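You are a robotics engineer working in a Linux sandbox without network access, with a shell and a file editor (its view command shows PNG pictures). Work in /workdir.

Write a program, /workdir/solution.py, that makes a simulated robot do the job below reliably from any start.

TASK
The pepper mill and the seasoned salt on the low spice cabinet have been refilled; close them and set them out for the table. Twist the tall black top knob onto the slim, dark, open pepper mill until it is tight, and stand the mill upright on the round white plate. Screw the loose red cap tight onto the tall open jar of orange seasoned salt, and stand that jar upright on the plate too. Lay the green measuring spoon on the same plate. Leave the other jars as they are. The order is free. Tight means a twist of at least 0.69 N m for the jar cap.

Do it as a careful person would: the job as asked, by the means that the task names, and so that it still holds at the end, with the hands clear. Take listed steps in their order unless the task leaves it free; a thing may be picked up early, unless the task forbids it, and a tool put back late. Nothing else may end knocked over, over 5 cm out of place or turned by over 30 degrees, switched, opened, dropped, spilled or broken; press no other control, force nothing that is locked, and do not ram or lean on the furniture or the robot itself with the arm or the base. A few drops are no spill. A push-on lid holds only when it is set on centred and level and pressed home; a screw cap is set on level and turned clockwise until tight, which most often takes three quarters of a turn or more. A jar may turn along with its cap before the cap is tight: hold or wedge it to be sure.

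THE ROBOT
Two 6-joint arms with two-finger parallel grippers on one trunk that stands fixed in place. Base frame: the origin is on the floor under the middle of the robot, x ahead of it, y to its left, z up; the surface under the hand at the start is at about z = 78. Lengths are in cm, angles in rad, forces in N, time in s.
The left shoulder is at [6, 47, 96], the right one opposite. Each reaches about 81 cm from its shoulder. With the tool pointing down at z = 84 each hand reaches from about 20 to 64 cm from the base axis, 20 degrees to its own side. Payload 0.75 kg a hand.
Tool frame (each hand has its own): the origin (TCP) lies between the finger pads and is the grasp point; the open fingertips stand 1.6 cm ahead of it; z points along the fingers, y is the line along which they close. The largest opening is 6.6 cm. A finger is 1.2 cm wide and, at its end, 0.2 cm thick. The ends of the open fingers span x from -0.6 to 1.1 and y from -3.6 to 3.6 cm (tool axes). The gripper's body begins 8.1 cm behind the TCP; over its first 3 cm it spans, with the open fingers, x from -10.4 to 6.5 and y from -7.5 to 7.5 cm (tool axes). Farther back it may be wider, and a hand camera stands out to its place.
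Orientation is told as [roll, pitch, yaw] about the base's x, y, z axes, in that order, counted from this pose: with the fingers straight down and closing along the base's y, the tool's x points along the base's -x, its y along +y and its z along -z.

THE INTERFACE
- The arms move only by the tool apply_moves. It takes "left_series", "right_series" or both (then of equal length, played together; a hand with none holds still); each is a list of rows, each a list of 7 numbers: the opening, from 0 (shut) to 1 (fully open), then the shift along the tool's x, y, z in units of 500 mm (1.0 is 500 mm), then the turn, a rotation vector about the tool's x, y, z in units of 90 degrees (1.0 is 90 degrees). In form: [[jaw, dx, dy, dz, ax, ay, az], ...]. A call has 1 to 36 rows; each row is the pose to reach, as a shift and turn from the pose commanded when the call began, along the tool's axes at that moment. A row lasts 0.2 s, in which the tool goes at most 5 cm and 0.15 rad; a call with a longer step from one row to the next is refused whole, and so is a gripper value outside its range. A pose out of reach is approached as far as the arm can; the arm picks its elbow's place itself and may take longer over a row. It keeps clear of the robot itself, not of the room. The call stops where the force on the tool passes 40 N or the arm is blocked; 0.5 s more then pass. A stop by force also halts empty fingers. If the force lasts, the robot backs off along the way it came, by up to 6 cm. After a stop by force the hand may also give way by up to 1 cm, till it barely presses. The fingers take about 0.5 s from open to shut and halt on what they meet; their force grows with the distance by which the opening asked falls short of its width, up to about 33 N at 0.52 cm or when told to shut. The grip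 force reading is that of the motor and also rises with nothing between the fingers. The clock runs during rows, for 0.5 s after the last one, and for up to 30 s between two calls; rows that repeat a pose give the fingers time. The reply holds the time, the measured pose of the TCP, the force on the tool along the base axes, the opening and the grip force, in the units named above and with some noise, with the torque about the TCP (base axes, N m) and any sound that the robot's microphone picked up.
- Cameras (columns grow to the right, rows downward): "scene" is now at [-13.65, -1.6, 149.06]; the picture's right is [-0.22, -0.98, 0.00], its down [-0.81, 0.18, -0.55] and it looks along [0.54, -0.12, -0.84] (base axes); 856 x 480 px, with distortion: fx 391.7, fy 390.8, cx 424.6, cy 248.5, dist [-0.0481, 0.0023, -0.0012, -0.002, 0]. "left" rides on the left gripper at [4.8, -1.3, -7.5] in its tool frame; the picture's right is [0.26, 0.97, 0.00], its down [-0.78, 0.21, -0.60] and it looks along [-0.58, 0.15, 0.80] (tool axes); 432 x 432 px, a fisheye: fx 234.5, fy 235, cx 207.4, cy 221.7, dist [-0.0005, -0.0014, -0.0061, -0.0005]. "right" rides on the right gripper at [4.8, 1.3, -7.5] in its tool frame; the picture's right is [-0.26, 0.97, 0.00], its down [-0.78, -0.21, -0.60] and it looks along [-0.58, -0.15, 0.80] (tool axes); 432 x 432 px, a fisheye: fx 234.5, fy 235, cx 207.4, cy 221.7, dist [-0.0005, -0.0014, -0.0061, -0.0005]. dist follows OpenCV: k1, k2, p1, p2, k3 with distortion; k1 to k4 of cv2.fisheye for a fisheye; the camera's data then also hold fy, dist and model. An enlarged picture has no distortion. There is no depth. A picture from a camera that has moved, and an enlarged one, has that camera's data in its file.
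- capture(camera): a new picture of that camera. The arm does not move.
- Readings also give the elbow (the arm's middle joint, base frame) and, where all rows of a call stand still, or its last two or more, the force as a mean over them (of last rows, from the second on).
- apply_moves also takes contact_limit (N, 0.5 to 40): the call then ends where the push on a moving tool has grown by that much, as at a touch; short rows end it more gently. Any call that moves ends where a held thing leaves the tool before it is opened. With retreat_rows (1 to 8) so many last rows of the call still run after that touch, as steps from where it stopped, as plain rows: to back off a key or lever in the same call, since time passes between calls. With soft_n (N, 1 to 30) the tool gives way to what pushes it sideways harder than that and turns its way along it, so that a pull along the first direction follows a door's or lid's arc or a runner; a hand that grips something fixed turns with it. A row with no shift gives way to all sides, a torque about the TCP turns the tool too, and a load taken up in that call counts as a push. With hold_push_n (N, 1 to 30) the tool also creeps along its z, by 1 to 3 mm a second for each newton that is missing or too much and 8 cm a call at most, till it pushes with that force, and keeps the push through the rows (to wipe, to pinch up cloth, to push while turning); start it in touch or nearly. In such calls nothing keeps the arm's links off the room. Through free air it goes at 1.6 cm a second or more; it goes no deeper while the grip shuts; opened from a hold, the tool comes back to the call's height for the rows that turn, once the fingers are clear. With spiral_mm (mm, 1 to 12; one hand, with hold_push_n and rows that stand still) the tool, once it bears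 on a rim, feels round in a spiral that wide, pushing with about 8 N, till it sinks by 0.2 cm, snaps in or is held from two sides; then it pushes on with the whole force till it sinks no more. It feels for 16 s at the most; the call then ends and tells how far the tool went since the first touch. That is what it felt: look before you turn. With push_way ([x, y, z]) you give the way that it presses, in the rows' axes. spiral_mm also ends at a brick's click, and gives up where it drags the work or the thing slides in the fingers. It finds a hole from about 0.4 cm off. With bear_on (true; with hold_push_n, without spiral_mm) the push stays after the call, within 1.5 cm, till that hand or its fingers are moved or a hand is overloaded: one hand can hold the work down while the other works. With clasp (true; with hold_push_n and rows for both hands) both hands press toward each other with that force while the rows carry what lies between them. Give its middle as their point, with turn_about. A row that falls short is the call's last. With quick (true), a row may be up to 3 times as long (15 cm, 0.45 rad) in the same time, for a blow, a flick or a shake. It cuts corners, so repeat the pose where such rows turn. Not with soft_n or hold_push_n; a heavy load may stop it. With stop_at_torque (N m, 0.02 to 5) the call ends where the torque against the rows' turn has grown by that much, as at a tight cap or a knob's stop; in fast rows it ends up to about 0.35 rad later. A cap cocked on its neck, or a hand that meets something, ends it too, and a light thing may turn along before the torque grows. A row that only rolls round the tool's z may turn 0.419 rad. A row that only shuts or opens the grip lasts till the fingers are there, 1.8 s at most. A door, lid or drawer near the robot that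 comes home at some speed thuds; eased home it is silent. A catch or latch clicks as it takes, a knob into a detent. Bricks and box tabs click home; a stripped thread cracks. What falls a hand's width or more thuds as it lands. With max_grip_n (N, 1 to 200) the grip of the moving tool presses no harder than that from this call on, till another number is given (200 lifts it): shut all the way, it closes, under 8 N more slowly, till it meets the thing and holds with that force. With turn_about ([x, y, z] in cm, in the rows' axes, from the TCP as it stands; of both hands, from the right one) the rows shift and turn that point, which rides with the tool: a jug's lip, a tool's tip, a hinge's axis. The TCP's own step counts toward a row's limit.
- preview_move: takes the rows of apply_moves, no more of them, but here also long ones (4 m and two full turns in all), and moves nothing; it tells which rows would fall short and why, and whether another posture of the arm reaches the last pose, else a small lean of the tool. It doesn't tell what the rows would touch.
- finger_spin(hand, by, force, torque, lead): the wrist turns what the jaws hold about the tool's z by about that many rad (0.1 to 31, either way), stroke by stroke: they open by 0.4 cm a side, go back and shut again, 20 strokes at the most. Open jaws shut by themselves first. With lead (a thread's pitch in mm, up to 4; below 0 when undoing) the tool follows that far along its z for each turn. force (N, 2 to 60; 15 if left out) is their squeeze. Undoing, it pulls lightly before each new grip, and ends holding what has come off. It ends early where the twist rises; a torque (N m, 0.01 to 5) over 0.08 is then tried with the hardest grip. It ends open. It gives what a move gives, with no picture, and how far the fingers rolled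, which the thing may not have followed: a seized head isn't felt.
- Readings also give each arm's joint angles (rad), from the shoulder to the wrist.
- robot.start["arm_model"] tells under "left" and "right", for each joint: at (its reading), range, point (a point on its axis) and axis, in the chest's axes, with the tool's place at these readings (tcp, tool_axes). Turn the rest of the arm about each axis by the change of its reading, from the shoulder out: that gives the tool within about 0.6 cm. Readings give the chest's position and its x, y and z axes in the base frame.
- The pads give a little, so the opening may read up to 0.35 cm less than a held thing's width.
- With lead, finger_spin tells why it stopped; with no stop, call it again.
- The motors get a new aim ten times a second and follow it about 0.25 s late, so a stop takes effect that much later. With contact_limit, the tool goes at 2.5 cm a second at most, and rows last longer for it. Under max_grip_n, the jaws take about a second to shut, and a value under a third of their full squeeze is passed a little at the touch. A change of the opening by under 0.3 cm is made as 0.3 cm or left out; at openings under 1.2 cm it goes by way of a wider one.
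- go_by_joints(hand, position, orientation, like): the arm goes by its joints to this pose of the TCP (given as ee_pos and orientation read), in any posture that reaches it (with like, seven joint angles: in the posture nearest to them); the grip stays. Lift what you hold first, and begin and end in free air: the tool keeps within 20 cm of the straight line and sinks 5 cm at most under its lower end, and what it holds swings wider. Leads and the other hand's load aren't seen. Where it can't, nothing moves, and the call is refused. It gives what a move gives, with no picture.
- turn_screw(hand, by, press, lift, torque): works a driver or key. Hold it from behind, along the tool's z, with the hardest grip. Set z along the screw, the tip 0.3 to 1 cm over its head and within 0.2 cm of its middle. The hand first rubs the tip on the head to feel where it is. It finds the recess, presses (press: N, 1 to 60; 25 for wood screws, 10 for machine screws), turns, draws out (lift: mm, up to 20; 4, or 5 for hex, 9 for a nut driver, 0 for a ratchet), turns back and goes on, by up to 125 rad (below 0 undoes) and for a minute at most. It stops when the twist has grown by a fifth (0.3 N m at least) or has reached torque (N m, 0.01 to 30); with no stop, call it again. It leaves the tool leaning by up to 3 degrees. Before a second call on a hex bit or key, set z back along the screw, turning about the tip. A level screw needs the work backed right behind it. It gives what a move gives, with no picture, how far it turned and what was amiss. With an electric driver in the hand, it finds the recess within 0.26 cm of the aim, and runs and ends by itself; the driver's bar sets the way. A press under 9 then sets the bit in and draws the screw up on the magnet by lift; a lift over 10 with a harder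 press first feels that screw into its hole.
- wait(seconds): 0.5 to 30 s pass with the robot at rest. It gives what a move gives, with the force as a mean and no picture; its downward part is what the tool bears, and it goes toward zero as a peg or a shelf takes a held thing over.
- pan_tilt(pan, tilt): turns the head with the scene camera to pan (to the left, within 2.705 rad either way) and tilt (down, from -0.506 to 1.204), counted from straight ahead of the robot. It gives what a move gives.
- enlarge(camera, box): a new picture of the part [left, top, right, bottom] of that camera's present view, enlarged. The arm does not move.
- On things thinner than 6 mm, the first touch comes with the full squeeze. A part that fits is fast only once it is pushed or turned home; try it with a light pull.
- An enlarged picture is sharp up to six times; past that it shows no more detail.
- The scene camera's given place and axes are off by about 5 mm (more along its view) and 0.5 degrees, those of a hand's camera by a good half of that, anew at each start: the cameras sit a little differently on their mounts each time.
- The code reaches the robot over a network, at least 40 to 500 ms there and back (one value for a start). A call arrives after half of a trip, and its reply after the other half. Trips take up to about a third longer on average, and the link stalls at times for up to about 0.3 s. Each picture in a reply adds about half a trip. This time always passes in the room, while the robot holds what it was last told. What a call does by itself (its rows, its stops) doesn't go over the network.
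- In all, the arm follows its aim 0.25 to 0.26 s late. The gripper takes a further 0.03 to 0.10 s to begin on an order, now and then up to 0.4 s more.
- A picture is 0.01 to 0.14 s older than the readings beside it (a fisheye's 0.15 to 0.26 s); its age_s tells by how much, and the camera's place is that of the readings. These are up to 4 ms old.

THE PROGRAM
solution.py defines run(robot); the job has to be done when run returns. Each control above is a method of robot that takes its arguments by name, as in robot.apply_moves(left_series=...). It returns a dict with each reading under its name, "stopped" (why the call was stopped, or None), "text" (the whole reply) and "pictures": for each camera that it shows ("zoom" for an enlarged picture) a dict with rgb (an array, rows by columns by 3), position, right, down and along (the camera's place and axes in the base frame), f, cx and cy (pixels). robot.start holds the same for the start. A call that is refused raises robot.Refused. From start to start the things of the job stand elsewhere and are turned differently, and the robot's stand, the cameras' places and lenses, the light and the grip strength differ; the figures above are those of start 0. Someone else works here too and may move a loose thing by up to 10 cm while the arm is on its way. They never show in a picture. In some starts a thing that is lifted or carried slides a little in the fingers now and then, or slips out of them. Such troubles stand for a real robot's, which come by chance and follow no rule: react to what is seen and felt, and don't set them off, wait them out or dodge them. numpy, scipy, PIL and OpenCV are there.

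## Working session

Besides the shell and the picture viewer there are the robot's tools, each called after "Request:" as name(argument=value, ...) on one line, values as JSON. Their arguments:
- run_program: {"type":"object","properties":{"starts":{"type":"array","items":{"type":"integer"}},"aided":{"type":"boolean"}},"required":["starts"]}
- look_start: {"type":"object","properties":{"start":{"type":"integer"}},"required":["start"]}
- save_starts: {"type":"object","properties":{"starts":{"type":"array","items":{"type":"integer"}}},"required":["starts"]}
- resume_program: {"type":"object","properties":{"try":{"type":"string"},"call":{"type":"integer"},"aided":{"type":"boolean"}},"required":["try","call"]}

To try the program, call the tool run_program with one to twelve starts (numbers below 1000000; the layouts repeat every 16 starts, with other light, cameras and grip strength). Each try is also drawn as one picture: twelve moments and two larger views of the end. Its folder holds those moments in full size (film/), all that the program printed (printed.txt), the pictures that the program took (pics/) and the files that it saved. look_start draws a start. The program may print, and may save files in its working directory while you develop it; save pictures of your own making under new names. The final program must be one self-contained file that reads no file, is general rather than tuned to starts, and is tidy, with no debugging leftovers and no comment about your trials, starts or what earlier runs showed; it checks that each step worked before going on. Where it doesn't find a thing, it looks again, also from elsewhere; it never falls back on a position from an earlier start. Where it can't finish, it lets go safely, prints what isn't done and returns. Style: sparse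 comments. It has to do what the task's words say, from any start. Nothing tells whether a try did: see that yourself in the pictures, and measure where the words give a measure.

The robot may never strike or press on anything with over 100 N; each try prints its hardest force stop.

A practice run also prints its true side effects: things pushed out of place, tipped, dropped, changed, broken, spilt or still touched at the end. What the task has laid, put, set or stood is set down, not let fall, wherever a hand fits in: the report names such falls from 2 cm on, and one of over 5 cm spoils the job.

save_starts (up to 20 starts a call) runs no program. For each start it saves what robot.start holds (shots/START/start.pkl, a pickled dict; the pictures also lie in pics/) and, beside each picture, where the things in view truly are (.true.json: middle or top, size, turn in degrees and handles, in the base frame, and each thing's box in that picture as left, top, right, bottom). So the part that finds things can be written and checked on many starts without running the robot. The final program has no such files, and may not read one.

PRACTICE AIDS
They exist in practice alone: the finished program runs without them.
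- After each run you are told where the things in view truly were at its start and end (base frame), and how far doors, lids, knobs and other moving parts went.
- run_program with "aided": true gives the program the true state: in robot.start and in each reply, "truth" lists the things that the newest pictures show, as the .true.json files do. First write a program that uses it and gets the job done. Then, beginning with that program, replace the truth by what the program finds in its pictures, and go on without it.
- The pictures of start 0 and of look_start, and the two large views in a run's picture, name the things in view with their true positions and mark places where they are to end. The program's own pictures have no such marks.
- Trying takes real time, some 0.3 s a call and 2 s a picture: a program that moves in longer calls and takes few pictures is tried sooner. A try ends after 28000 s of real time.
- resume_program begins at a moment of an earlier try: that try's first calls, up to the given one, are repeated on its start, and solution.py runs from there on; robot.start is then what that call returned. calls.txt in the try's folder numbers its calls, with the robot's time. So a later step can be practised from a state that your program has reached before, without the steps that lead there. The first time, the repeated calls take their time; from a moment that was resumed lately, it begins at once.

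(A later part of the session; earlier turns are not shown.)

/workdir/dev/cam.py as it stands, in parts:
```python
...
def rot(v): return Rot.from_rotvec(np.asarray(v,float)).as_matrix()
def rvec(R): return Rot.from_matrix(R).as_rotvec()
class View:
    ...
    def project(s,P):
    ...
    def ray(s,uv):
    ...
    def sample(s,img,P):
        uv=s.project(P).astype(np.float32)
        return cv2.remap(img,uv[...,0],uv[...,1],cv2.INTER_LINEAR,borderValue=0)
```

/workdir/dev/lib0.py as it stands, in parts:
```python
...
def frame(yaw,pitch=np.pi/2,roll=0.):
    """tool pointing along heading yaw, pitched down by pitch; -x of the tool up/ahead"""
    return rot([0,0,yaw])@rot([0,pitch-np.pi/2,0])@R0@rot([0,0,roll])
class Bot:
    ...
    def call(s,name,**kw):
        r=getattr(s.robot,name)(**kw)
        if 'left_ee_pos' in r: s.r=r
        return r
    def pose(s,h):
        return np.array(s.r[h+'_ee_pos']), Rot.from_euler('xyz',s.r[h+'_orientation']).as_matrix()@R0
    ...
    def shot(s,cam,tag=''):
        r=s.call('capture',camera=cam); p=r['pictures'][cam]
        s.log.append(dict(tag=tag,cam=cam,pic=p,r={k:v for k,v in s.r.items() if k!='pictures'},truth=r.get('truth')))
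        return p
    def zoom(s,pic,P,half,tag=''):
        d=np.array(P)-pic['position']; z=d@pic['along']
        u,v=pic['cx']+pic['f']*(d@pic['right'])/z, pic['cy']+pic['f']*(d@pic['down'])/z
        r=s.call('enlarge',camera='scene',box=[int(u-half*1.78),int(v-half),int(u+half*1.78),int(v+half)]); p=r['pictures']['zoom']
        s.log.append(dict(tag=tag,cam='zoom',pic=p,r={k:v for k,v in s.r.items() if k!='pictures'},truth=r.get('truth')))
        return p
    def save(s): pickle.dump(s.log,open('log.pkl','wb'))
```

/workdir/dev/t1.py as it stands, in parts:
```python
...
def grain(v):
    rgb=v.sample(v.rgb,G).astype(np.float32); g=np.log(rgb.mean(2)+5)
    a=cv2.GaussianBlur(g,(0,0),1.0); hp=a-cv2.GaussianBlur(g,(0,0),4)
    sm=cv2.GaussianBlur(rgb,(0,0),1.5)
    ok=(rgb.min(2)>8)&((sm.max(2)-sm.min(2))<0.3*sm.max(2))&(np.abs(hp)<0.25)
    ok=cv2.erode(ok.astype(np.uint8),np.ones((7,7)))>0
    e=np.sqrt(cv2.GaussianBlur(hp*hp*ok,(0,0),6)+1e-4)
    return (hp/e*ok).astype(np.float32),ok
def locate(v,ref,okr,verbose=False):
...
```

```bash
cd /workdir; cat > dev/kin.py <<'EOF'
import numpy as np
SIDE={'left':-1,'right':1}
TOOL=np.array([[0,0,1.],[0,1,0],[-1,0,0]])
def rx(a): c,s=np.cos(a),np.sin(a); return np.array([[1,0,0],[0,c,-s],[0,s,c]])
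def ry(a): c,s=np.cos(a),np.sin(a); return np.array([[c,0,s],[0,1,0],[-s,0,c]])
def rz(a): c,s=np.cos(a),np.sin(a); return np.array([[c,-s,0],[s,c,0],[0,0,1]])
UP=np.array([5.955,0,30.]); FORE=30.; HAND=19.975
def fk(h,q,full=False):
    s=SIDE[h]; S=np.array([6,-47.*s,96]); A=rz(s*q[0]); B=A@ry(q[1]); E=S+B@UP
    C=B@ry(q[2]-np.pi/2); W=E+FORE*C[:,0]; D=C@rx(s*q[3]); R=D@ry(q[4])@rx(s*q[5])@TOOL; p=W+HAND*R[:,2]
    if full: return p,R,np.array([S,S,E,W,W,W]),np.array([[0,0,s],A[:,1],A[:,1],s*C[:,0],D[:,1],s*R[:,2]])
    return p,R
def ik(h,p,R,near):
    s=SIDE[h]; d=p-HAND*R[:,2]-np.array([6,-47.*s,96]); L=np.linalg.norm(d); U=np.linalg.norm(UP)
    if L>U+FORE-0.01: return None
    yaw=np.arctan2(d[1],d[0]); lean=np.arctan2(UP[0],UP[2])
    q1=np.pi/2-np.arctan2(d[2],np.hypot(d[0],d[1]))-np.arccos((U*U+L*L-FORE**2)/(2*U*L))-lean
    q2=np.pi-np.arccos((U*U+FORE**2-L*L)/(2*U*FORE))+lean
    M=(rz(yaw)@ry(q1+q2-np.pi/2)).T@R@TOOL.T; best=None
    for g in (1,-1):
        q=np.array([s*yaw,q1,q2,s*np.arctan2(g*M[1,0],-g*M[2,0]),g*np.arccos(np.clip(M[0,0],-1,1)),s*np.arctan2(g*M[0,1],g*M[0,2])])
        if best is None or abs(q[3]-near[3])<abs(best[3]-near[3]): best=q
    return best
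EOF
cat > dev/t3.py <<'EOF'
import sys,pickle,time; sys.path.insert(0,'dev')
from cam import *; from kin import *; import t1
np.set_printoptions(precision=2,suppress=True,linewidth=200)
R0=np.diag([-1.,1,-1]); J=[0,1,3,4,5,6]
def matches(v,ref):
    w=t1.locate(v,ref,None)[0]; g,ok=t1.grain(w); A=[];B=[];H=16;S=4; d=t1.G-w.p; steep=-d[...,2]/np.linalg.norm(d,axis=-1)
    refp=cv2.copyMakeBorder(ref,S,S,S,S,cv2.BORDER_CONSTANT,value=0)
    for i in range(H,t1.NX-H,30):
        for j in range(H,t1.NY-H,30):
            if ok[i-H:i+H,j-H:j+H].mean()<0.85 or steep[i,j]<0.45: continue
            m=cv2.matchTemplate(refp[i-H:i+H+2*S,j-H:j+H+2*S],g[i-H:i+H,j-H:j+H],cv2.TM_CCORR)/(4*H*H)
            _,q,_,(b,a)=cv2.minMaxLoc(m)
            if q<0.3 or not(0<a<2*S and 0<b<2*S): continue
            da=(m[a-1,b]-m[a+1,b])/(2*(m[a-1,b]-2*q+m[a+1,b])); db=(m[a,b-1]-m[a,b+1])/(2*(m[a,b-1]-2*q+m[a,b+1]))
            P=t1.G[i,j]-[.05,.05,0]; A.append(P); B.append(P+.1*np.array([a+da-S,b+db-S,0]))
    return w.ray(w.project(np.array(A)))@w.R,np.array(B)
for run in sys.argv[1:]:
    L=pickle.load(open(f'runs/{run}/log.pkl','rb')); sc=View(L[1]['pic'])
    ref,okr=t1.grain(sc)
    for k in (2,3):
        g,ok=t1.grain(View(L[k]['pic'])); ref[ok]=g[ok]
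    obs=[]
    for e in L:
        if e['tag']!='cal': continue
        h=e['cam']; v=View(e['pic']); rays,B=matches(v,ref); q=np.array(e['r'][h+'_joint angles'])[J]
        p=np.array(e['r'][h+'_ee_pos']); R=Rot.from_euler('xyz',e['r'][h+'_orientation']).as_matrix()@R0
        p0,Rr=fk(h,q); assert np.abs(ik(h,p0,Rr,q)-q).max()<1e-6
        q2=ik(h,p,R,q)
        obs.append((h,q2,R.T@(v.p-p),R.T@v.R,rays,(B-sc.p)@sc.R,p0-p,np.degrees(rvec(Rr@R.T))))
    print('fk err',np.abs([o[6] for o in obs]).max(0),np.abs([o[7] for o in obs]).max(0),'mount',obs[0][2],obs[-1][2])
    pickle.dump((obs,sc),open(f'dev/obs_{run}.pkl','wb'))
EOF
python3 dev/t3.py 003_start0 003_start5
cat > dev/t4.py <<'EOF'
import sys,pickle,time; sys.path.insert(0,'dev')
from cam import *; from kin import *
np.set_printoptions(precision=2,suppress=True,linewidth=200)
def grav(h,q):
    p,R,pts,ax=fk(h,q,True); ms=[(pts[2]*.5+pts[1]*.5,.8),(pts[2]*.5+pts[3]*.5,.8),(p-10*R[:,2]-3*R[:,0],.7)]
    return np.array([sum(np.cross(c-pts[k],[0,0,-m*9.81])@ax[k]/100 for c,m in ms[[0,0,1,2,2,2][k]:]) for k in range(6)])
for run in sys.argv[1:]:
    obs,sc=pickle.load(open(f'dev/obs_{run}.pkl','rb')); T=[grav(o[0],o[1]) for o in obs]
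    def res(x,sig,per=False):
        sp=sc.p+x[:3]; sR=rot(np.radians(x[3:6]))@sc.R; out=[]
        for (h,q,mp,mR,rays,d,*_),tq in zip(obs,T):
            a=x[6:27] if h=='left' else x[27:48]
            p,R=fk(h,q+np.radians(a[:6]+a[15:21]*tq)); cp=p+a[12:15]+R@(mp+a[6:9]); cR=R@rot(np.radians(a[9:12]))@mR
            w=d@sR.T; P=sp+w*((78-sp[2])/w[:,2:]); e=(P-cp)@cR; e/=np.linalg.norm(e,axis=1,keepdims=True)
            out.append((e-rays)*235)
        if per: return out
        return np.r_[np.concatenate([o.ravel()/np.sqrt(len(o)/20)/0.3 for o in out]),x/sig]
    for base,sag in ((1e-3,1e-3),(.3,1e-3),(1e-3,.5),(.3,.5)):
        sig=np.array([.7]*3+[.5]*3+([2]*6+[.3]*3+[.4]*3+[base]*3+[sag]*6)*2)
        x=least_squares(res,np.zeros(48),args=(sig,),x_scale=sig).x; e=res(x,sig,True)
        print(run,base,sag,'rms',np.sqrt(np.mean(np.concatenate(e)**2)*1.5).round(3),'scene',x[:6]); print('  L',x[6:12],x[12:18],x[18:21],x[21:27]); print('  R',x[27:33],x[33:39],x[39:42],x[42:48])
EOF
python3 dev/t4.py 003_start0 003_start5
```

```text
fk err [0.07 0.04 0.08] [0.16 0.21 0.12] mount [ 4.84 -1.28 -7.45] [ 4.81  1.22 -7.45]
fk err [0.07 0.05 0.08] [0.17 0.18 0.12] mount [ 4.9  -1.27 -7.49] [ 4.85  1.22 -7.42]
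003_start0 0.001 0.001 rms 0.29 scene [-0.36 -0.24 -0.15 -0.12 -0.48  0.55]
  L [-1.36 -0.3   0.43  2.22  0.99 -0.64] [-0.09  0.4   0.55  0.12  0.05  0.01] [0. 0. 0.] [-0.  0. -0. -0. -0.  0.]
  R [-0.18 -0.15 -0.21  2.58 -1.47  1.33] [-0.16 -0.19  0.11  0.11  0.06  0.11] [-0. -0. -0.] [ 0.  0. -0. -0. -0.  0.]
003_start0 0.3 0.001 rms 0.266 scene [-0.37 -0.21  0.03 -0.1  -0.42  0.42]
  L [-1.16  0.02  0.45  2.33  0.66 -0.61] [-0.08  0.38  0.63  0.11  0.03  0.01] [0.15 0.27 0.36] [ 0.  0.  0.  0. -0.  0.]
  R [-0.25  0.1  -0.28  2.69 -1.69  1.39] [-0.15 -0.16  0.15  0.14  0.06  0.09] [-0.08 -0.23  0.22] [ 0. -0.  0.  0. -0.  0.]
003_start0 0.001 0.5 rms 0.272 scene [-0.41 -0.23 -0.13 -0.11 -0.41  0.6 ]
  L [-1.35 -0.91  0.38  2.33  0.83 -0.64] [-0.06  0.4   0.5   0.14  0.02 -0.03] [ 0.  0. -0.] [-0.    0.07  0.16 -0.09 -0.43  0.33]
  R [-0.07 -0.48 -0.16  2.66 -1.54  1.38] [-0.16 -0.17  0.13  0.12  0.05  0.11] [-0. -0. -0.] [-0.    0.04  0.04  0.06 -0.05  0.27]
003_start0 0.3 0.5 rms 0.261 scene [-0.35 -0.15  0.05 -0.11 -0.39  0.45]
  L [-1.2  -0.05 -0.64  2.37  0.83 -0.62] [-0.05  0.39  0.49  0.12  0.04 -0.01] [0.15 0.29 0.16] [-0.    0.01  0.31 -0.15 -0.61  0.37]
  R [-0.2   0.44 -1.13  2.7  -1.69  1.39] [-0.17 -0.15  0.17  0.15  0.06  0.1 ] [-0.09 -0.26  0.31] [-0.   -0.02  0.21  0.08 -0.17  0.24]
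003_start5 0.001 0.001 rms 0.23 scene [ 0.35 -0.64  0.18 -0.36  0.39  0.63]
  L [-0.18  0.26 -0.45  0.41 -0.03  2.24] [-0.05 -0.2   0.63 -0.2  -0.35 -0.09] [ 0. -0. -0.] [-0. -0.  0. -0.  0.  0.]
  R [ 0.45  0.14 -0.04 -0.92 -1.19 -0.07] [ 0.12 -0.3   0.05 -0.28 -0.33  0.06] [-0.  0.  0.] [-0. -0. -0.  0. -0.  0.]
003_start5 0.3 0.001 rms 0.227 scene [ 0.33 -0.49  0.13 -0.39  0.37  0.47]
  L [-0.04  0.11 -0.53  0.36  0.16  2.23] [-0.05 -0.19  0.6  -0.19 -0.36 -0.09] [ 0.09 -0.02 -0.21] [-0.  0.  0. -0.  0.  0.]
  R [ 0.28  0.15 -0.01 -0.95 -1.19 -0.11] [ 0.13 -0.31  0.05 -0.28 -0.35  0.08] [-0.16  0.11  0.02] [ 0.  0. -0.  0. -0.  0.]
003_start5 0.001 0.5 rms 0.225 scene [ 0.38 -0.62  0.19 -0.37  0.41  0.62]
  L [-0.19  0.13 -1.69  0.42  0.08  2.24] [-0.07 -0.2   0.74 -0.22 -0.37 -0.07] [ 0. -0. -0.] [ 0.    0.    0.36  0.16 -0.09  0.03]
  R [ 0.44  0.34 -0.41 -0.91 -1.17 -0.08] [ 0.13 -0.31 -0.   -0.29 -0.33  0.06] [-0.  0.  0.] [-0.   -0.01  0.09 -0.07 -0.2   0.36]
003_start5 0.3 0.5 rms 0.223 scene [ 0.35 -0.49  0.09 -0.38  0.39  0.47]
  L [-0.05 -0.24 -1.37  0.39  0.19  2.25] [-0.06 -0.18  0.66 -0.21 -0.37 -0.06] [ 0.09 -0.07 -0.24] [ 0.    0.03  0.3   0.07 -0.14  0.06]
  R [ 0.29  0.02 -0.11 -0.93 -1.15 -0.09] [ 0.12 -0.31  0.02 -0.29 -0.34  0.08] [-0.16  0.16 -0.05] [-0.    0.01  0.04 -0.01 -0.1   0.36]
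```

```bash
cd /workdir; cat > dev/e2.py <<'EOF'
def run(robot):
    b=Bot(robot); D=np.radians; J=[0,1,3,4,5,6]
    cmd={h:b.pose(h) for h in ('left','right')}; data=[]
    def go(h,p1,R1,jaw=1.,hold=2,step=2.5):
        while True:
            p,R=cmd[h]; d=R.T@(np.array(p1)-p); w=rvec(R.T@R1)
            n=int(max(np.linalg.norm(d)/step,np.linalg.norm(w)/0.12))+1; m=min(n,30)
            rows=[[jaw,*(d*(i+1)/n/50),*(w*(i+1)/n/(np.pi/2))] for i in range(m)]; rows+=[rows[-1]]*hold
            r=b.call('apply_moves',**{h+'_series':rows})
            if r['stopped']: print('STOP',r['text'])
            cmd[h]=(p+R@d*m/n,R@rot(w*m/n)); data.append((h,cmd[h],{k:v for k,v in r.items() if k not in('pictures','truth')}))
            if m==n: break
    go('left',[22,40,112],R0); go('right',[20,-32,114],R0)
    b.call('pan_tilt',pan=0,tilt=0.95)
    sc=b.shot('scene'); b.zoom(sc,[38,-4,78],95,'map'); b.zoom(sc,[33,8,78],60,'mapL');  b.zoom(sc,[33,-12,78],60,'mapR')
    rng=np.random.default_rng(0)
    for h,sg in (('left',1),('right',-1)):
        P=np.array([30,8.*sg,104]); go(h,P,R0)
        for k in range(30):
            s=(0.15,0.4,1.,2.5)[k%4]; P=P+s*rng.uniform(-1,1,3); P[2]=max(P[2],102)
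            go(h,P,frame(D(rng.uniform(-3,3)),D(90+rng.uniform(-2,2))),hold=(0,2,4)[k%3])
            if k%10==0:
                r=b.call('wait',seconds=3); data.append((h,cmd[h],{k:v for k,v in r.items() if k not in('pictures','truth')}))
        for P,yaw,pitch,roll in (([28,10,104],0,90,0),([28,10,104],0,90,90),([30,0,102],0,90,-30),([32,6,106],-55,65,90),([42,-8,108],-55,25,165),([32,6,106],-55,65,90),([28,10,104],0,90,0)):
            go(h,[P[0],P[1]*sg,P[2]],frame(D(yaw*sg),D(pitch),D(roll*sg)),hold=3); b.shot(h,'cal')
        go(h,[24,22*sg,108],frame(D(-55*sg),D(90)))
        r=b.call('enlarge',camera=h,box=[70,90,330,350]); b.log.append(dict(tag='fing',cam=h,pic=r['pictures']['zoom'],r={k:v for k,v in b.r.items() if k!='pictures'}))
        go(h,[22,36*sg,114],R0)
    go('left',[24,22,108],frame(D(-55),D(90)))
    b.call('pan_tilt',pan=0.55,tilt=0.7)
    for roll,jaw in ((0,1),(35,1),(-55,1),(-55,0.4)):
        go('left',[34,14,112],frame(D(-52),0,D(roll)),jaw=jaw,hold=4)
        sc=b.shot('scene'); b.zoom(sc,[28,21.5,113],110,'grip')
    b.save(); pickle.dump(data,open('lag.pkl','wb'))
EOF
cat dev/lib0.py dev/e2.py > solution.py
```

```text
(no output)
```

Request:
run_program(starts=[1])

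```text
start 1: the program ran to its end; ended at 234 s after 123 calls; force stops 1, the hardest at 40 N; side effects: none; picture: runs/004_start1/film.png
truly, at the start (base frame, cm): peppercorns jar middle [32.7, -7.7, 84.2], turned -25.0 degrees; dinner plate middle [51.0, -5.0, 79.2], turned -90.0 degrees; seasoned salt jar middle [29.0, 4.6, 86.4], turned -95.0 degrees; teaspoon measure middle [26.0, -23.1, 78.4], turned -66.0 degrees; jar cap middle [45.0, -27.0, 93.5], turned -72.0 degrees; spray cap middle [27.0, -39.0, 97.0], turned -75.0 degrees; jar cap middle [28.0, 12.0, 79.1], turned -90.0 degrees; meat tenderizer jar middle [45.0, -27.0, 86.1], turned -72.0 degrees; jar cap middle [27.0, -3.0, 79.8], turned -90.0 degrees; jar cap middle [53.0, -30.4, 94.5], turned -72.0 degrees; jar cap middle [43.0, -41.8, 97.0], turned -72.0 degrees; cooking spray can middle [27.0, -39.0, 88.0], turned -75.0 degrees; jar cap middle [30.0, -43.9, 89.5], turned -72.0 degrees; ranch mix box middle [62.1, -23.3, 103.3], turned -90.0 degrees; minced onion jar middle [53.0, -30.4, 86.6], turned -72.0 degrees; garlic powder jar middle [63.7, -18.7, 105.6], turned -57.0 degrees
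truly, at the end (base frame, cm): peppercorns jar middle [32.7, -7.7, 84.2], turned -25.0 degrees; dinner plate middle [51.0, -5.0, 79.2], turned -90.0 degrees; seasoned salt jar middle [29.0, 4.6, 86.4], turned -95.0 degrees; teaspoon measure middle [26.0, -23.1, 78.4], turned -66.0 degrees; spray cap middle [27.0, -39.0, 97.0], turned -75.0 degrees; jar cap middle [30.0, -43.9, 89.5], turned -72.0 degrees; jar cap middle [43.0, -41.8, 97.0], turned -72.0 degrees; cooking spray can middle [27.0, -39.0, 88.0], turned -75.0 degrees; jar cap middle [28.0, 12.0, 79.1], turned -90.0 degrees; jar cap middle [45.0, -27.0, 93.5], turned -72.0 degrees; popcorn salt jar middle [30.0, -43.9, 84.1], turned -72.0 degrees; jar cap middle [33.0, -48.0, 85.7], turned -72.0 degrees; steak seasoning jar middle [43.0, -41.8, 87.9], turned -72.0 degrees; onion salt jar middle [63.7, 5.1, 120.5], turned -52.0 degrees; jar cap middle [63.7, 0.0, 111.1], turned -45.0 degrees; celery salt jar middle [63.7, 0.0, 106.0], turned -45.0 degrees
STOP t: 59.6
left_ee_pos: [32.18, 6.47, 113.82]
left_orientation: [-0.051, -0.023, -0.045]
left_force: [-1.0, 0.7, -6.5]
left_ft_torque: [-0.5, -0.25, -0.02]
left_opening: 6.59
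left_grasp_force: 0.0
left_joint angles: [0.991, 0.628, 0.0, 0.339, 0.014, 2.121, 0.953]
left_elbow: [18.31, 28.2, 116.8]
left hand out of reach, approached as far as the arm can: row 1 (row 1: joint 5 at its end (1 is at the shoulder); short by 0.5 cm and 0.0 rad)
right_ee_pos: [19.85, -32.08, 114.0]
right_orientation: [0.0, -0.004, 0.001]
right_force: [0.8, 2.1, 3.6]
right_ft_torque: [-0.22, 0.22, 0.0]
right_opening: 6.59
right_grasp_force: 0.1
right_joint angles: [0.826, -0.475, 0.0, 1.756, -0.002, 1.859, 0.822]
right_elbow: [0.32, -53.2, 125.39]
left joints allow a turn about the tool's z of: [4.014, -2.094]
chest position: [-0.0, -0.01, 96.0]
chest axes: [[1.0, 0.0, 0.0], [0.0, 1.0, 0.0], [0.0, 0.0, 1.0]]
head pan, tilt: [0.0, 0.951]
stops so far: 1, the hardest at 40 N
stopped in row 2 (left hand): the force on the tool passed its limit at 40 N (the readings are from after the stop); the commanded pose is now the measured one
```

```bash
cd /workdir; cat > dev/t5.py <<'EOF'
import sys,pickle; sys.path.insert(0,'dev')
from cam import *; from kin import *
np.set_printoptions(precision=1,suppress=True,linewidth=200)
J=[0,1,3,4,5,6];R0=np.diag([-1.,1,-1])
D=pickle.load(open('runs/004_start1/lag.pkl','rb')); last=None; X=[]
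for h,(p,R),r in D:
    if h!='right': continue
    q=np.array(r[h+'_joint angles'])[J]; qc=ik(h,p,R,q); _,_,pts,ax=fk(h,q,True); pm=np.array(r[h+'_ee_pos'])
    tq=np.array([np.cross(a,(pm-c)/100)@r[h+'_force']+a@r[h+'_ft_torque'] for c,a in zip(pts,ax)])
    if last is not None and len(X)<36: print('dcmd',(qc-last)*1e3,'lag',(qc-q)*1e3,'tq',tq*10,'err mm',(p-pm)*10)
    last=qc; X.append(np.r_[qc-q,tq])
X=np.array(X)
np.set_printoptions(precision=3)
for j in range(6):
    c=np.polyfit(X[:,j],X[:,6+j],1); print(j,c,np.corrcoef(X[:,j],X[:,6+j])[0,1],X[:,j].min(),X[:,j].max())
EOF
python3 dev/t5.py;  python3 -c "
import pickle,numpy as np
from PIL import Image
L=pickle.load(open('runs/004_start1/log.pkl','rb'))
W=Image.new('RGB',(856*2,480*2+432))
for k,e in enumerate([e for e in L if e['tag']=='grip']):
    W.paste(Image.fromarray((255*(e['pic']['rgb']/255)**0.55).astype('uint8')),((k%2)*856,(k//2)*480))
for k,e in enumerate([e for e in L if e['tag']=='fing']):
    W.paste(Image.fromarray(e['pic']['rgb']),(k*432,960))
W.save('dev/z.png')
"
```

```text
dcmd [ 199.3  817.7 -590.2   -0.  -227.5  199.3] lag [  3.1   6.7 -14.5   2.    8.4   5.1] tq [-7.8 14.8 51.2 -2.3 32.2 -0.3] err mm [-0.6  2.4  1.6]
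dcmd [  8.1 -11.3  21.5 -13.4 -18.6  -8.5] lag [ 4.3 -6.6  1.  -3.4 -5.2 -0.3] tq [ -4.2 -17.7 -29.3  -0.7 -12.1   0.1] err mm [-1.2  0.7  2.4]
dcmd [0. 0. 0. 0. 0. 0.] lag [ 2.3 -6.6  0.  -3.4 -3.2  1.7] tq [  0.4 -10.8 -16.2   1.6  -5.6   0.2] err mm [-1.   1.   3.3]
dcmd [  6.4   8.   -2.  -12.4 -14.4 -16.2] lag [ 0.6  1.4 -2.  -2.8 -7.6 -2.5] tq [-5.7 -7.   7.3 -1.1 13.   0.2] err mm [1.  1.5 0.5]
dcmd [-15.3  12.2 -18.1  41.7  33.6 -25.1] lag [-7.6  1.6 -1.1  6.9 -3.1 -2.6] tq [ 4.8 15.  52.1  0.9 33.4  0.4] err mm [ 2.7 -0.2 -0.3]
dcmd [ 11.6 -61.5  32.2 -15.3  18.9  20.7] lag [ -1.  -28.9   1.1   0.6   2.8   2.1] tq [ -6.4  -1.6 -49.3  -1.8 -43.1  -0.1] err mm [-1.5 -3.3 12.1]
dcmd [ -7.5  13.6 -18.2  22.6  17.2  67.7] lag [ -7.5 -11.3 -17.1   9.2   6.    1.8] tq [ 3.2 23.5 29.5 -0.5  9.3 -0.2] err mm [ 1.8 -0.3 10.3]
dcmd [  0.7   8.4 -24.9  -8.7  13.2 -77.7] lag [ -4.8  -3.  -14.    0.5   0.2  -2.9] tq [ 1.8 11.7 23.8  0.8 14.7 -0.1] err mm [2.9 0.6 5.9]
dcmd [-18.9  -5.7  32.5  -1.9 -28.2   7.4] lag [-9.7 -8.6  2.5  2.5 -7.  -0.5] tq [  1.7 -16.4 -32.    1.8 -15.   -0.3] err mm [ 3.  -2.   2.9]
dcmd [ 29.6 -47.6   1.5  -7.8  40.6  40.5] lag [ -3.1 -33.2  -1.1   2.7   5.7  -2. ] tq [ -5.2   5.7 -35.2  -1.7 -35.4  -0.6] err mm [-1.7 -4.4 14.6]
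dcmd [ -9.5   8.7 -12.6  25.   17.2  43.3] lag [ -6.6 -23.5  -6.6   5.8   0.9   5.3] tq [ 3.4 26.7 24.3 -0.   1.6 -0.3] err mm [ 0.9 -2.6 12.3]
dcmd [  5.4 -20.7  22.4 -24.5 -14.4 -91. ] lag [ -1.3 -35.2   6.8   0.3  -6.5  -7.7] tq [ -4.7  -6.4 -54.6  -1.2 -38.6   0.2] err mm [-1.1 -3.6 12.6]
dcmd [ -0.1 -26.6  26.6  -0.5  -0.8  81.9] lag [ -3.4 -28.8  -0.7   2.8   0.7  -0.8] tq [ -2.9  -6.8 -54.2  -1.8 -37.3  -0.1] err mm [-0.5 -2.9 12.5]
dcmd [0. 0. 0. 0. 0. 0.] lag [ -3.4 -26.8  -2.7   2.8   0.7  -0.8] tq [ -1.7  -1.7 -41.   -1.5 -29.9  -0.2] err mm [-0.2 -2.6 12.2]
dcmd [ 12.4  82.8 -49.   10.  -27.9 -18.7] lag [ -1.9  11.  -15.6   5.8   0.8  -3.5] tq [ 2.  -3.3 10.6 -0.3 13.8  0.2] err mm [1.3 2.9 0.2]
dcmd [ 19.3 -21.5  36.5 -39.6 -38.2  -7.4] lag [ -1.7 -12.5   3.9   3.2  -9.4  -4. ] tq [  0.1 -12.9 -36.4   0.4 -20.2  -0.1] err mm [-0.   0.2  4. ]
dcmd [-13.2  27.6 -40.5  40.6  37.5 -29.7] lag [ -5.9   8.1 -13.6   5.7   2.   -0.6] tq [ 1.7 13.8 49.6 -0.7 30.9  0.6] err mm [2.9 1.2 0.5]
dcmd [-27.7  -9.2  42.3   6.8 -30.6  60.4] lag [-7.5 -1.1  0.8  6.6 -7.6  3.8] tq [  3.7 -19.5 -27.    2.1  -9.1  -0.1] err mm [ 2.  -0.   0.4]
dcmd [  1.9  -3.4  61.  -33.3 -76.9 -62.6] lag [ -5.6  -4.5  10.8   1.3 -11.5  -6.8] tq [ -3.  -19.9 -29.6   0.3 -10.4   0.4] err mm [ 1.4 -1.  -1.5]
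dcmd [  4.5  -5.6   8.5 -13.2 -11.5  -7.3] lag [ -3.1 -10.1   9.3   4.1  -9.   -1.1] tq [ -5.4 -21.1 -30.5  -1.4 -10.5   0.3] err mm [ 0.1 -1.   1.8]
dcmd [-27.6  18.8 -36.1  52.6  51.2   4.1] lag [-5.7  3.6 -5.8  4.7  6.2  3. ] tq [ 3.3 17.  53.7 -0.7 31.9 -0.3] err mm [ 1.5 -0.5  1. ]
dcmd [ 27.4  12.8 -39.5 -10.   19.6  28.4] lag [-1.3  2.4 -5.4  1.8  2.8 -1.6] tq [-1.7 15.6 54.2 -0.3 33.9 -0.4] err mm [0.5 0.3 0.9]
dcmd [  -1.6   44.3 -137.1    2.    92.7   44. ] lag [ -4.9   5.8 -11.5   4.7   4.5   7.4] tq [ 2.6 15.5 51.1  1.7 33.7 -0.2] err mm [1.6 1.  0.4]
dcmd [  9.4 -11.6  12.8 -21.6 -12.9 -68.5] lag [ 1.4 -6.9  6.4  1.1 -8.5 -6.1] tq [-3.5 -5.4  8.4 -0.2 12.9 -0. ] err mm [-0.5  0.6  1.6]
dcmd [0. 0. 0. 0. 0. 0.] lag [ 1.4 -6.9  6.4  1.1 -8.5 -4.1] tq [-3.1 -3.9  8.  -0.5 11.2  0.4] err mm [-0.5  0.3  1.8]
dcmd [ -3.3  17.3 -15.5  18.1   9.5   6.7] lag [-1.8  6.4 -9.2  5.2  1.1  0.6] tq [ 2.6 19.2 55.9 -0.4 36.8 -0.1] err mm [0.9 1.4 0. ]
dcmd [ -4.1  -9.6  -5.2 -25.7  -0.7  43.1] lag [-5.9 -6.2 -0.4  1.6 -2.6  0.7] tq [ 4.4 10.4 23.7  2.8 14.4 -0.4] err mm [ 1.8 -1.1  3.1]
dcmd [ 19.5 -20.1  96.3 -22.  -88.6  -0.1] lag [  1.6 -26.3   6.9   0.6  -8.2   0.6] tq [ -2.6 -15.3 -49.   -1.  -31.3   0.5] err mm [-2.  -0.8  9.9]
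dcmd [-21.5  28.5 -40.6  49.4  41.3 -49.3] lag [-4.9  3.3 -5.7  7.   4.1 -3.7] tq [ 4.8 19.7 54.2  0.7 33.5  0.3] err mm [0.8 0.5 0.8]
dcmd [ -7.6  23.3 -34.2   8.4  17.6 -35.4] lag [-3.5 -0.5  2.1  6.4 -4.3 -0. ] tq [ 4.7 24.2 55.4  0.7 32.9  0.3] err mm [0.5 0.5 0. ]
dcmd [  7.8  17.9 -56.3  -5.4  32.7  60.8] lag [ 0.4  3.5 -9.2  3.   1.4  2.8] tq [-1.9 17.2 52.4 -1.1 35.2  0. ] err mm [0.2 1.8 1.1]
dcmd [-10.3 -31.8   5.3 -46.2  -1.7 -26.6] lag [ -7.9 -28.4   0.1  -1.2  -1.3  -6.8] tq [ 4.3 23.6 22.1  3.6  7.2  0.2] err mm [ 2.1 -3.7 13.2]
dcmd [-9.2  5.4 -8.5 19.6 15.5  8.5] lag [ -6.1 -22.    3.6   4.4  -3.9   3.7] tq [  6.3  -1.6 -22.3   1.7 -17.6   0.4] err mm [ 1.3 -3.1  9.5]
dcmd [-14.7   6.6 -22.   23.6  30.9 -37.4] lag [ -8.8 -15.4   2.7   7.   -3.   -7.7] tq [ 0.8 12.5 24.  -0.7 12.5  0.3] err mm [ 1.  -2.4  6.6]
dcmd [  43.2 -153.8  314.9  -19.  -173.8   59.1] lag [ -5.6 -34.2   6.6   0.   -3.8  -0.6] tq [ -4.8  -1.3 -51.5  -1.  -37.3  -0.2] err mm [ 0.1 -3.7 12.5]
0 [-67.991  -0.189] -0.6359285611743858 -0.010736559902442488 0.004268455435796126
1 [23.989  0.542] 0.23362974517129395 -0.03517256336817637 0.01099499197200321
2 [-300.097   -0.85 ] -0.5929002415775088 -0.020230080108142978 0.010806397531157641
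3 [-1.75   0.033] -0.05745999596255627 -0.0033924674322864425 0.030888837766630872
4 [110.851   0.03 ] 0.23038658937443132 -0.011497382315234894 0.010741653852850197
5 [ 0.19  -0.003] 0.031547311731634706 -0.02718006340704715 0.00928734613496418
```

View /workdir/dev/z.png

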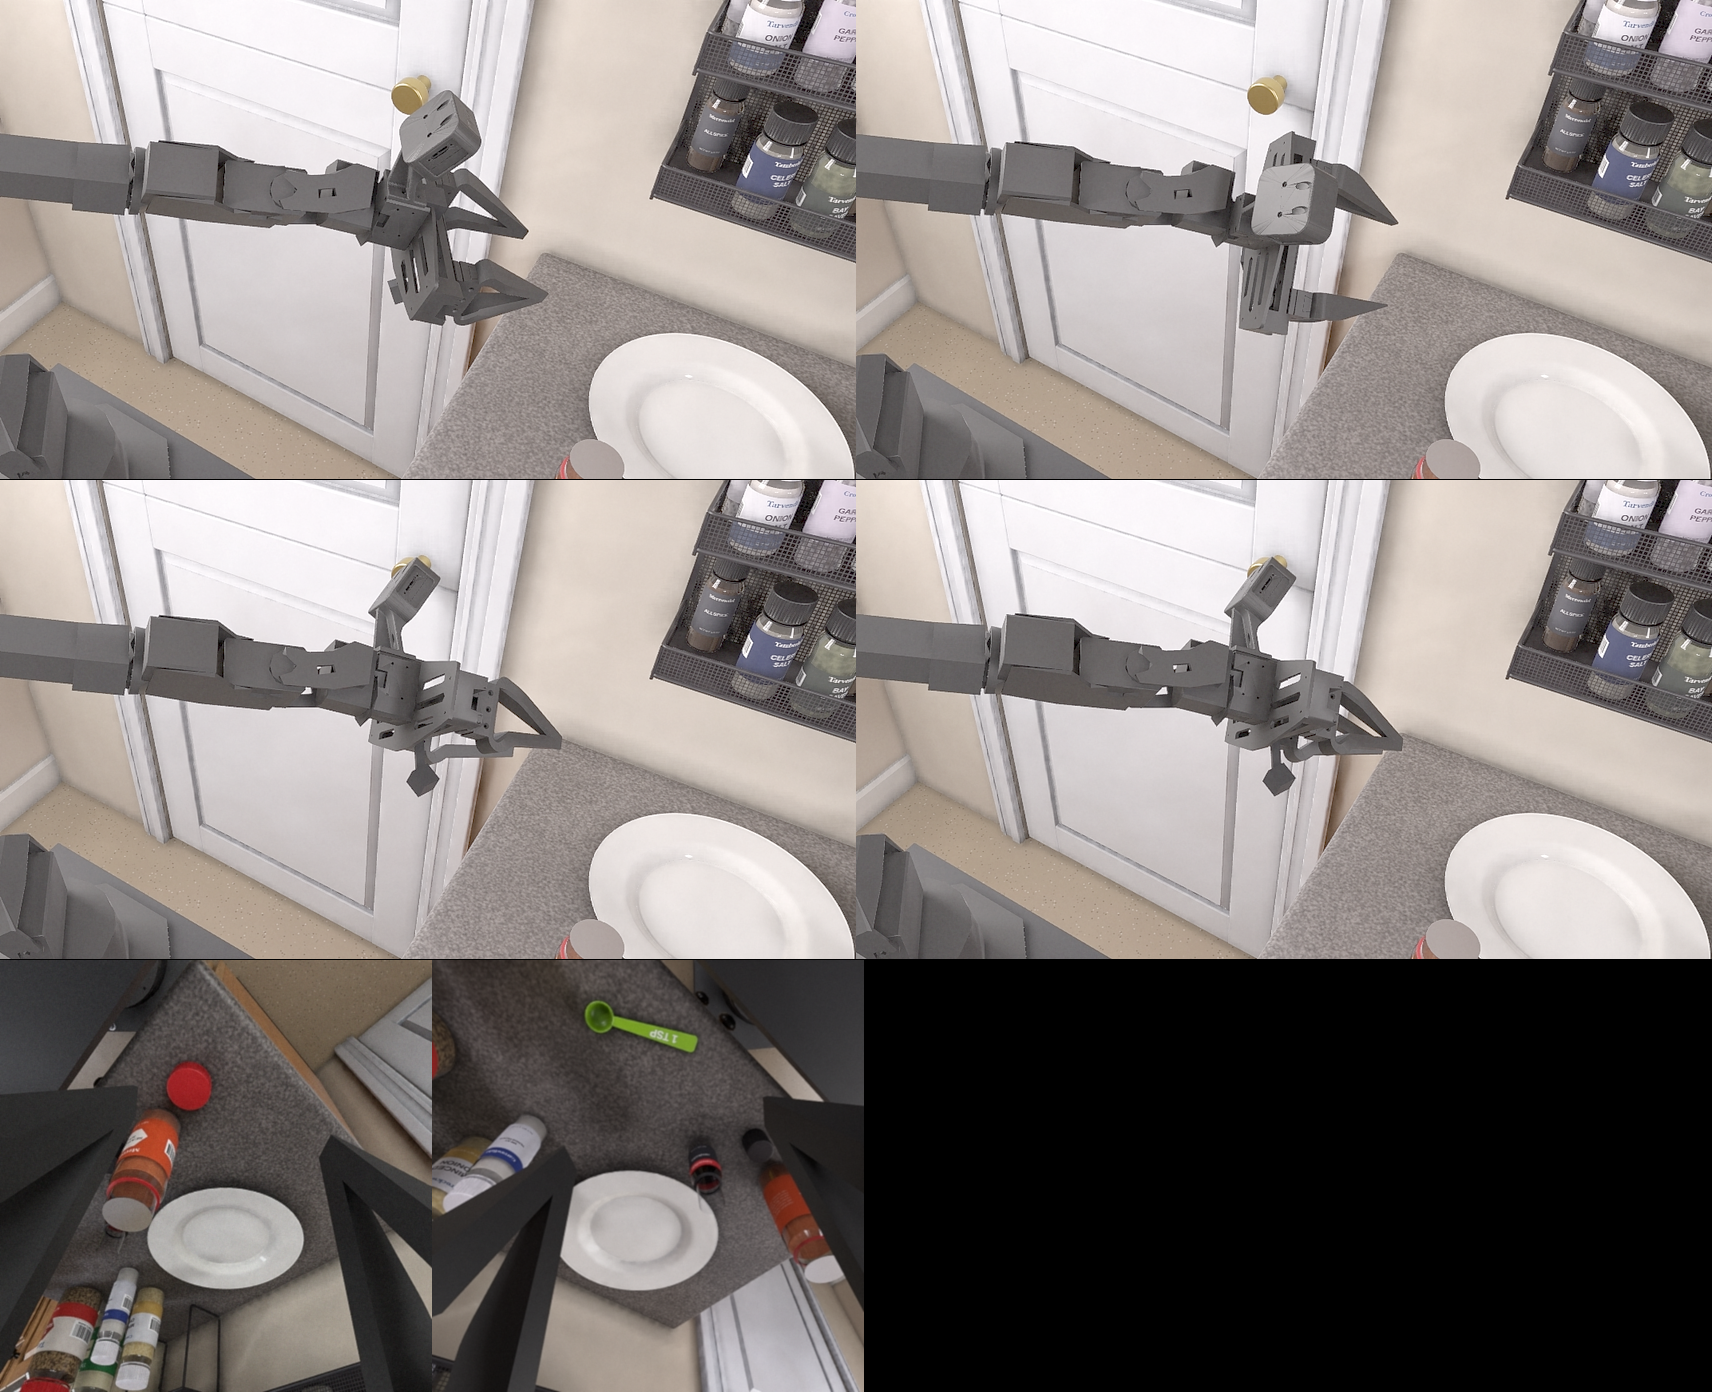

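```bash
cd /workdir; cat > dev/t6.py <<'EOF'
import sys,pickle; sys.path.insert(0,'dev')
from cam import *; from kin import *
R0=np.diag([-1.,1,-1])
L=[e for e in pickle.load(open('runs/004_start1/log.pkl','rb')) if e['tag']=='grip']
outs=[]
for k,ax,off in ((2,0,-3.3),(2,0,0),(1,1,0)):
    e=L[k]; v=View(e['pic']); p=np.array(e['r']['left_ee_pos']); R=Rot.from_euler('xyz',e['r']['left_orientation']).as_matrix()@R0
    print('camera in tool',R.T@(v.p-p))
    S=30; zz,aa=np.meshgrid(np.arange(-26*S,4*S)/S,np.arange(-12*S,9*S)/S)
    P=p+zz[...,None]*R[:,2]+aa[...,None]*R[:,ax]+off*np.sign((R.T@(v.p-p))[1])*-1*R[:,1]
    im=(255*(v.sample(v.rgb,P)/255)**0.55).astype('uint8').copy()
    for z in range(-26,4,2): cv2.line(im,((z+26)*S,0),((z+26)*S,2000),(255,0,0) if z==0 else (0,160,255),1); cv2.putText(im,str(z),((z+26)*S+2,12),0,.45,(255,0,0))
    for a in range(-12,9,2): cv2.line(im,(0,(a+12)*S),(2000,(a+12)*S),(255,0,0) if a==0 else (0,160,255),1); cv2.putText(im,str(a),(2,(a+12)*S-2),0,.45,(255,0,0))
    outs.append(im)
cv2.imwrite('dev/z.png',np.hstack(outs[1:])[...,::-1])
EOF
python3 dev/t6.py
```

```text
camera in tool [ 16.43751617 -50.49731835 -30.86682688]
camera in tool [ 16.43751617 -50.49731835 -30.86682688]
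camera in tool [-50.37051368 -16.31715008 -31.12608496]
```

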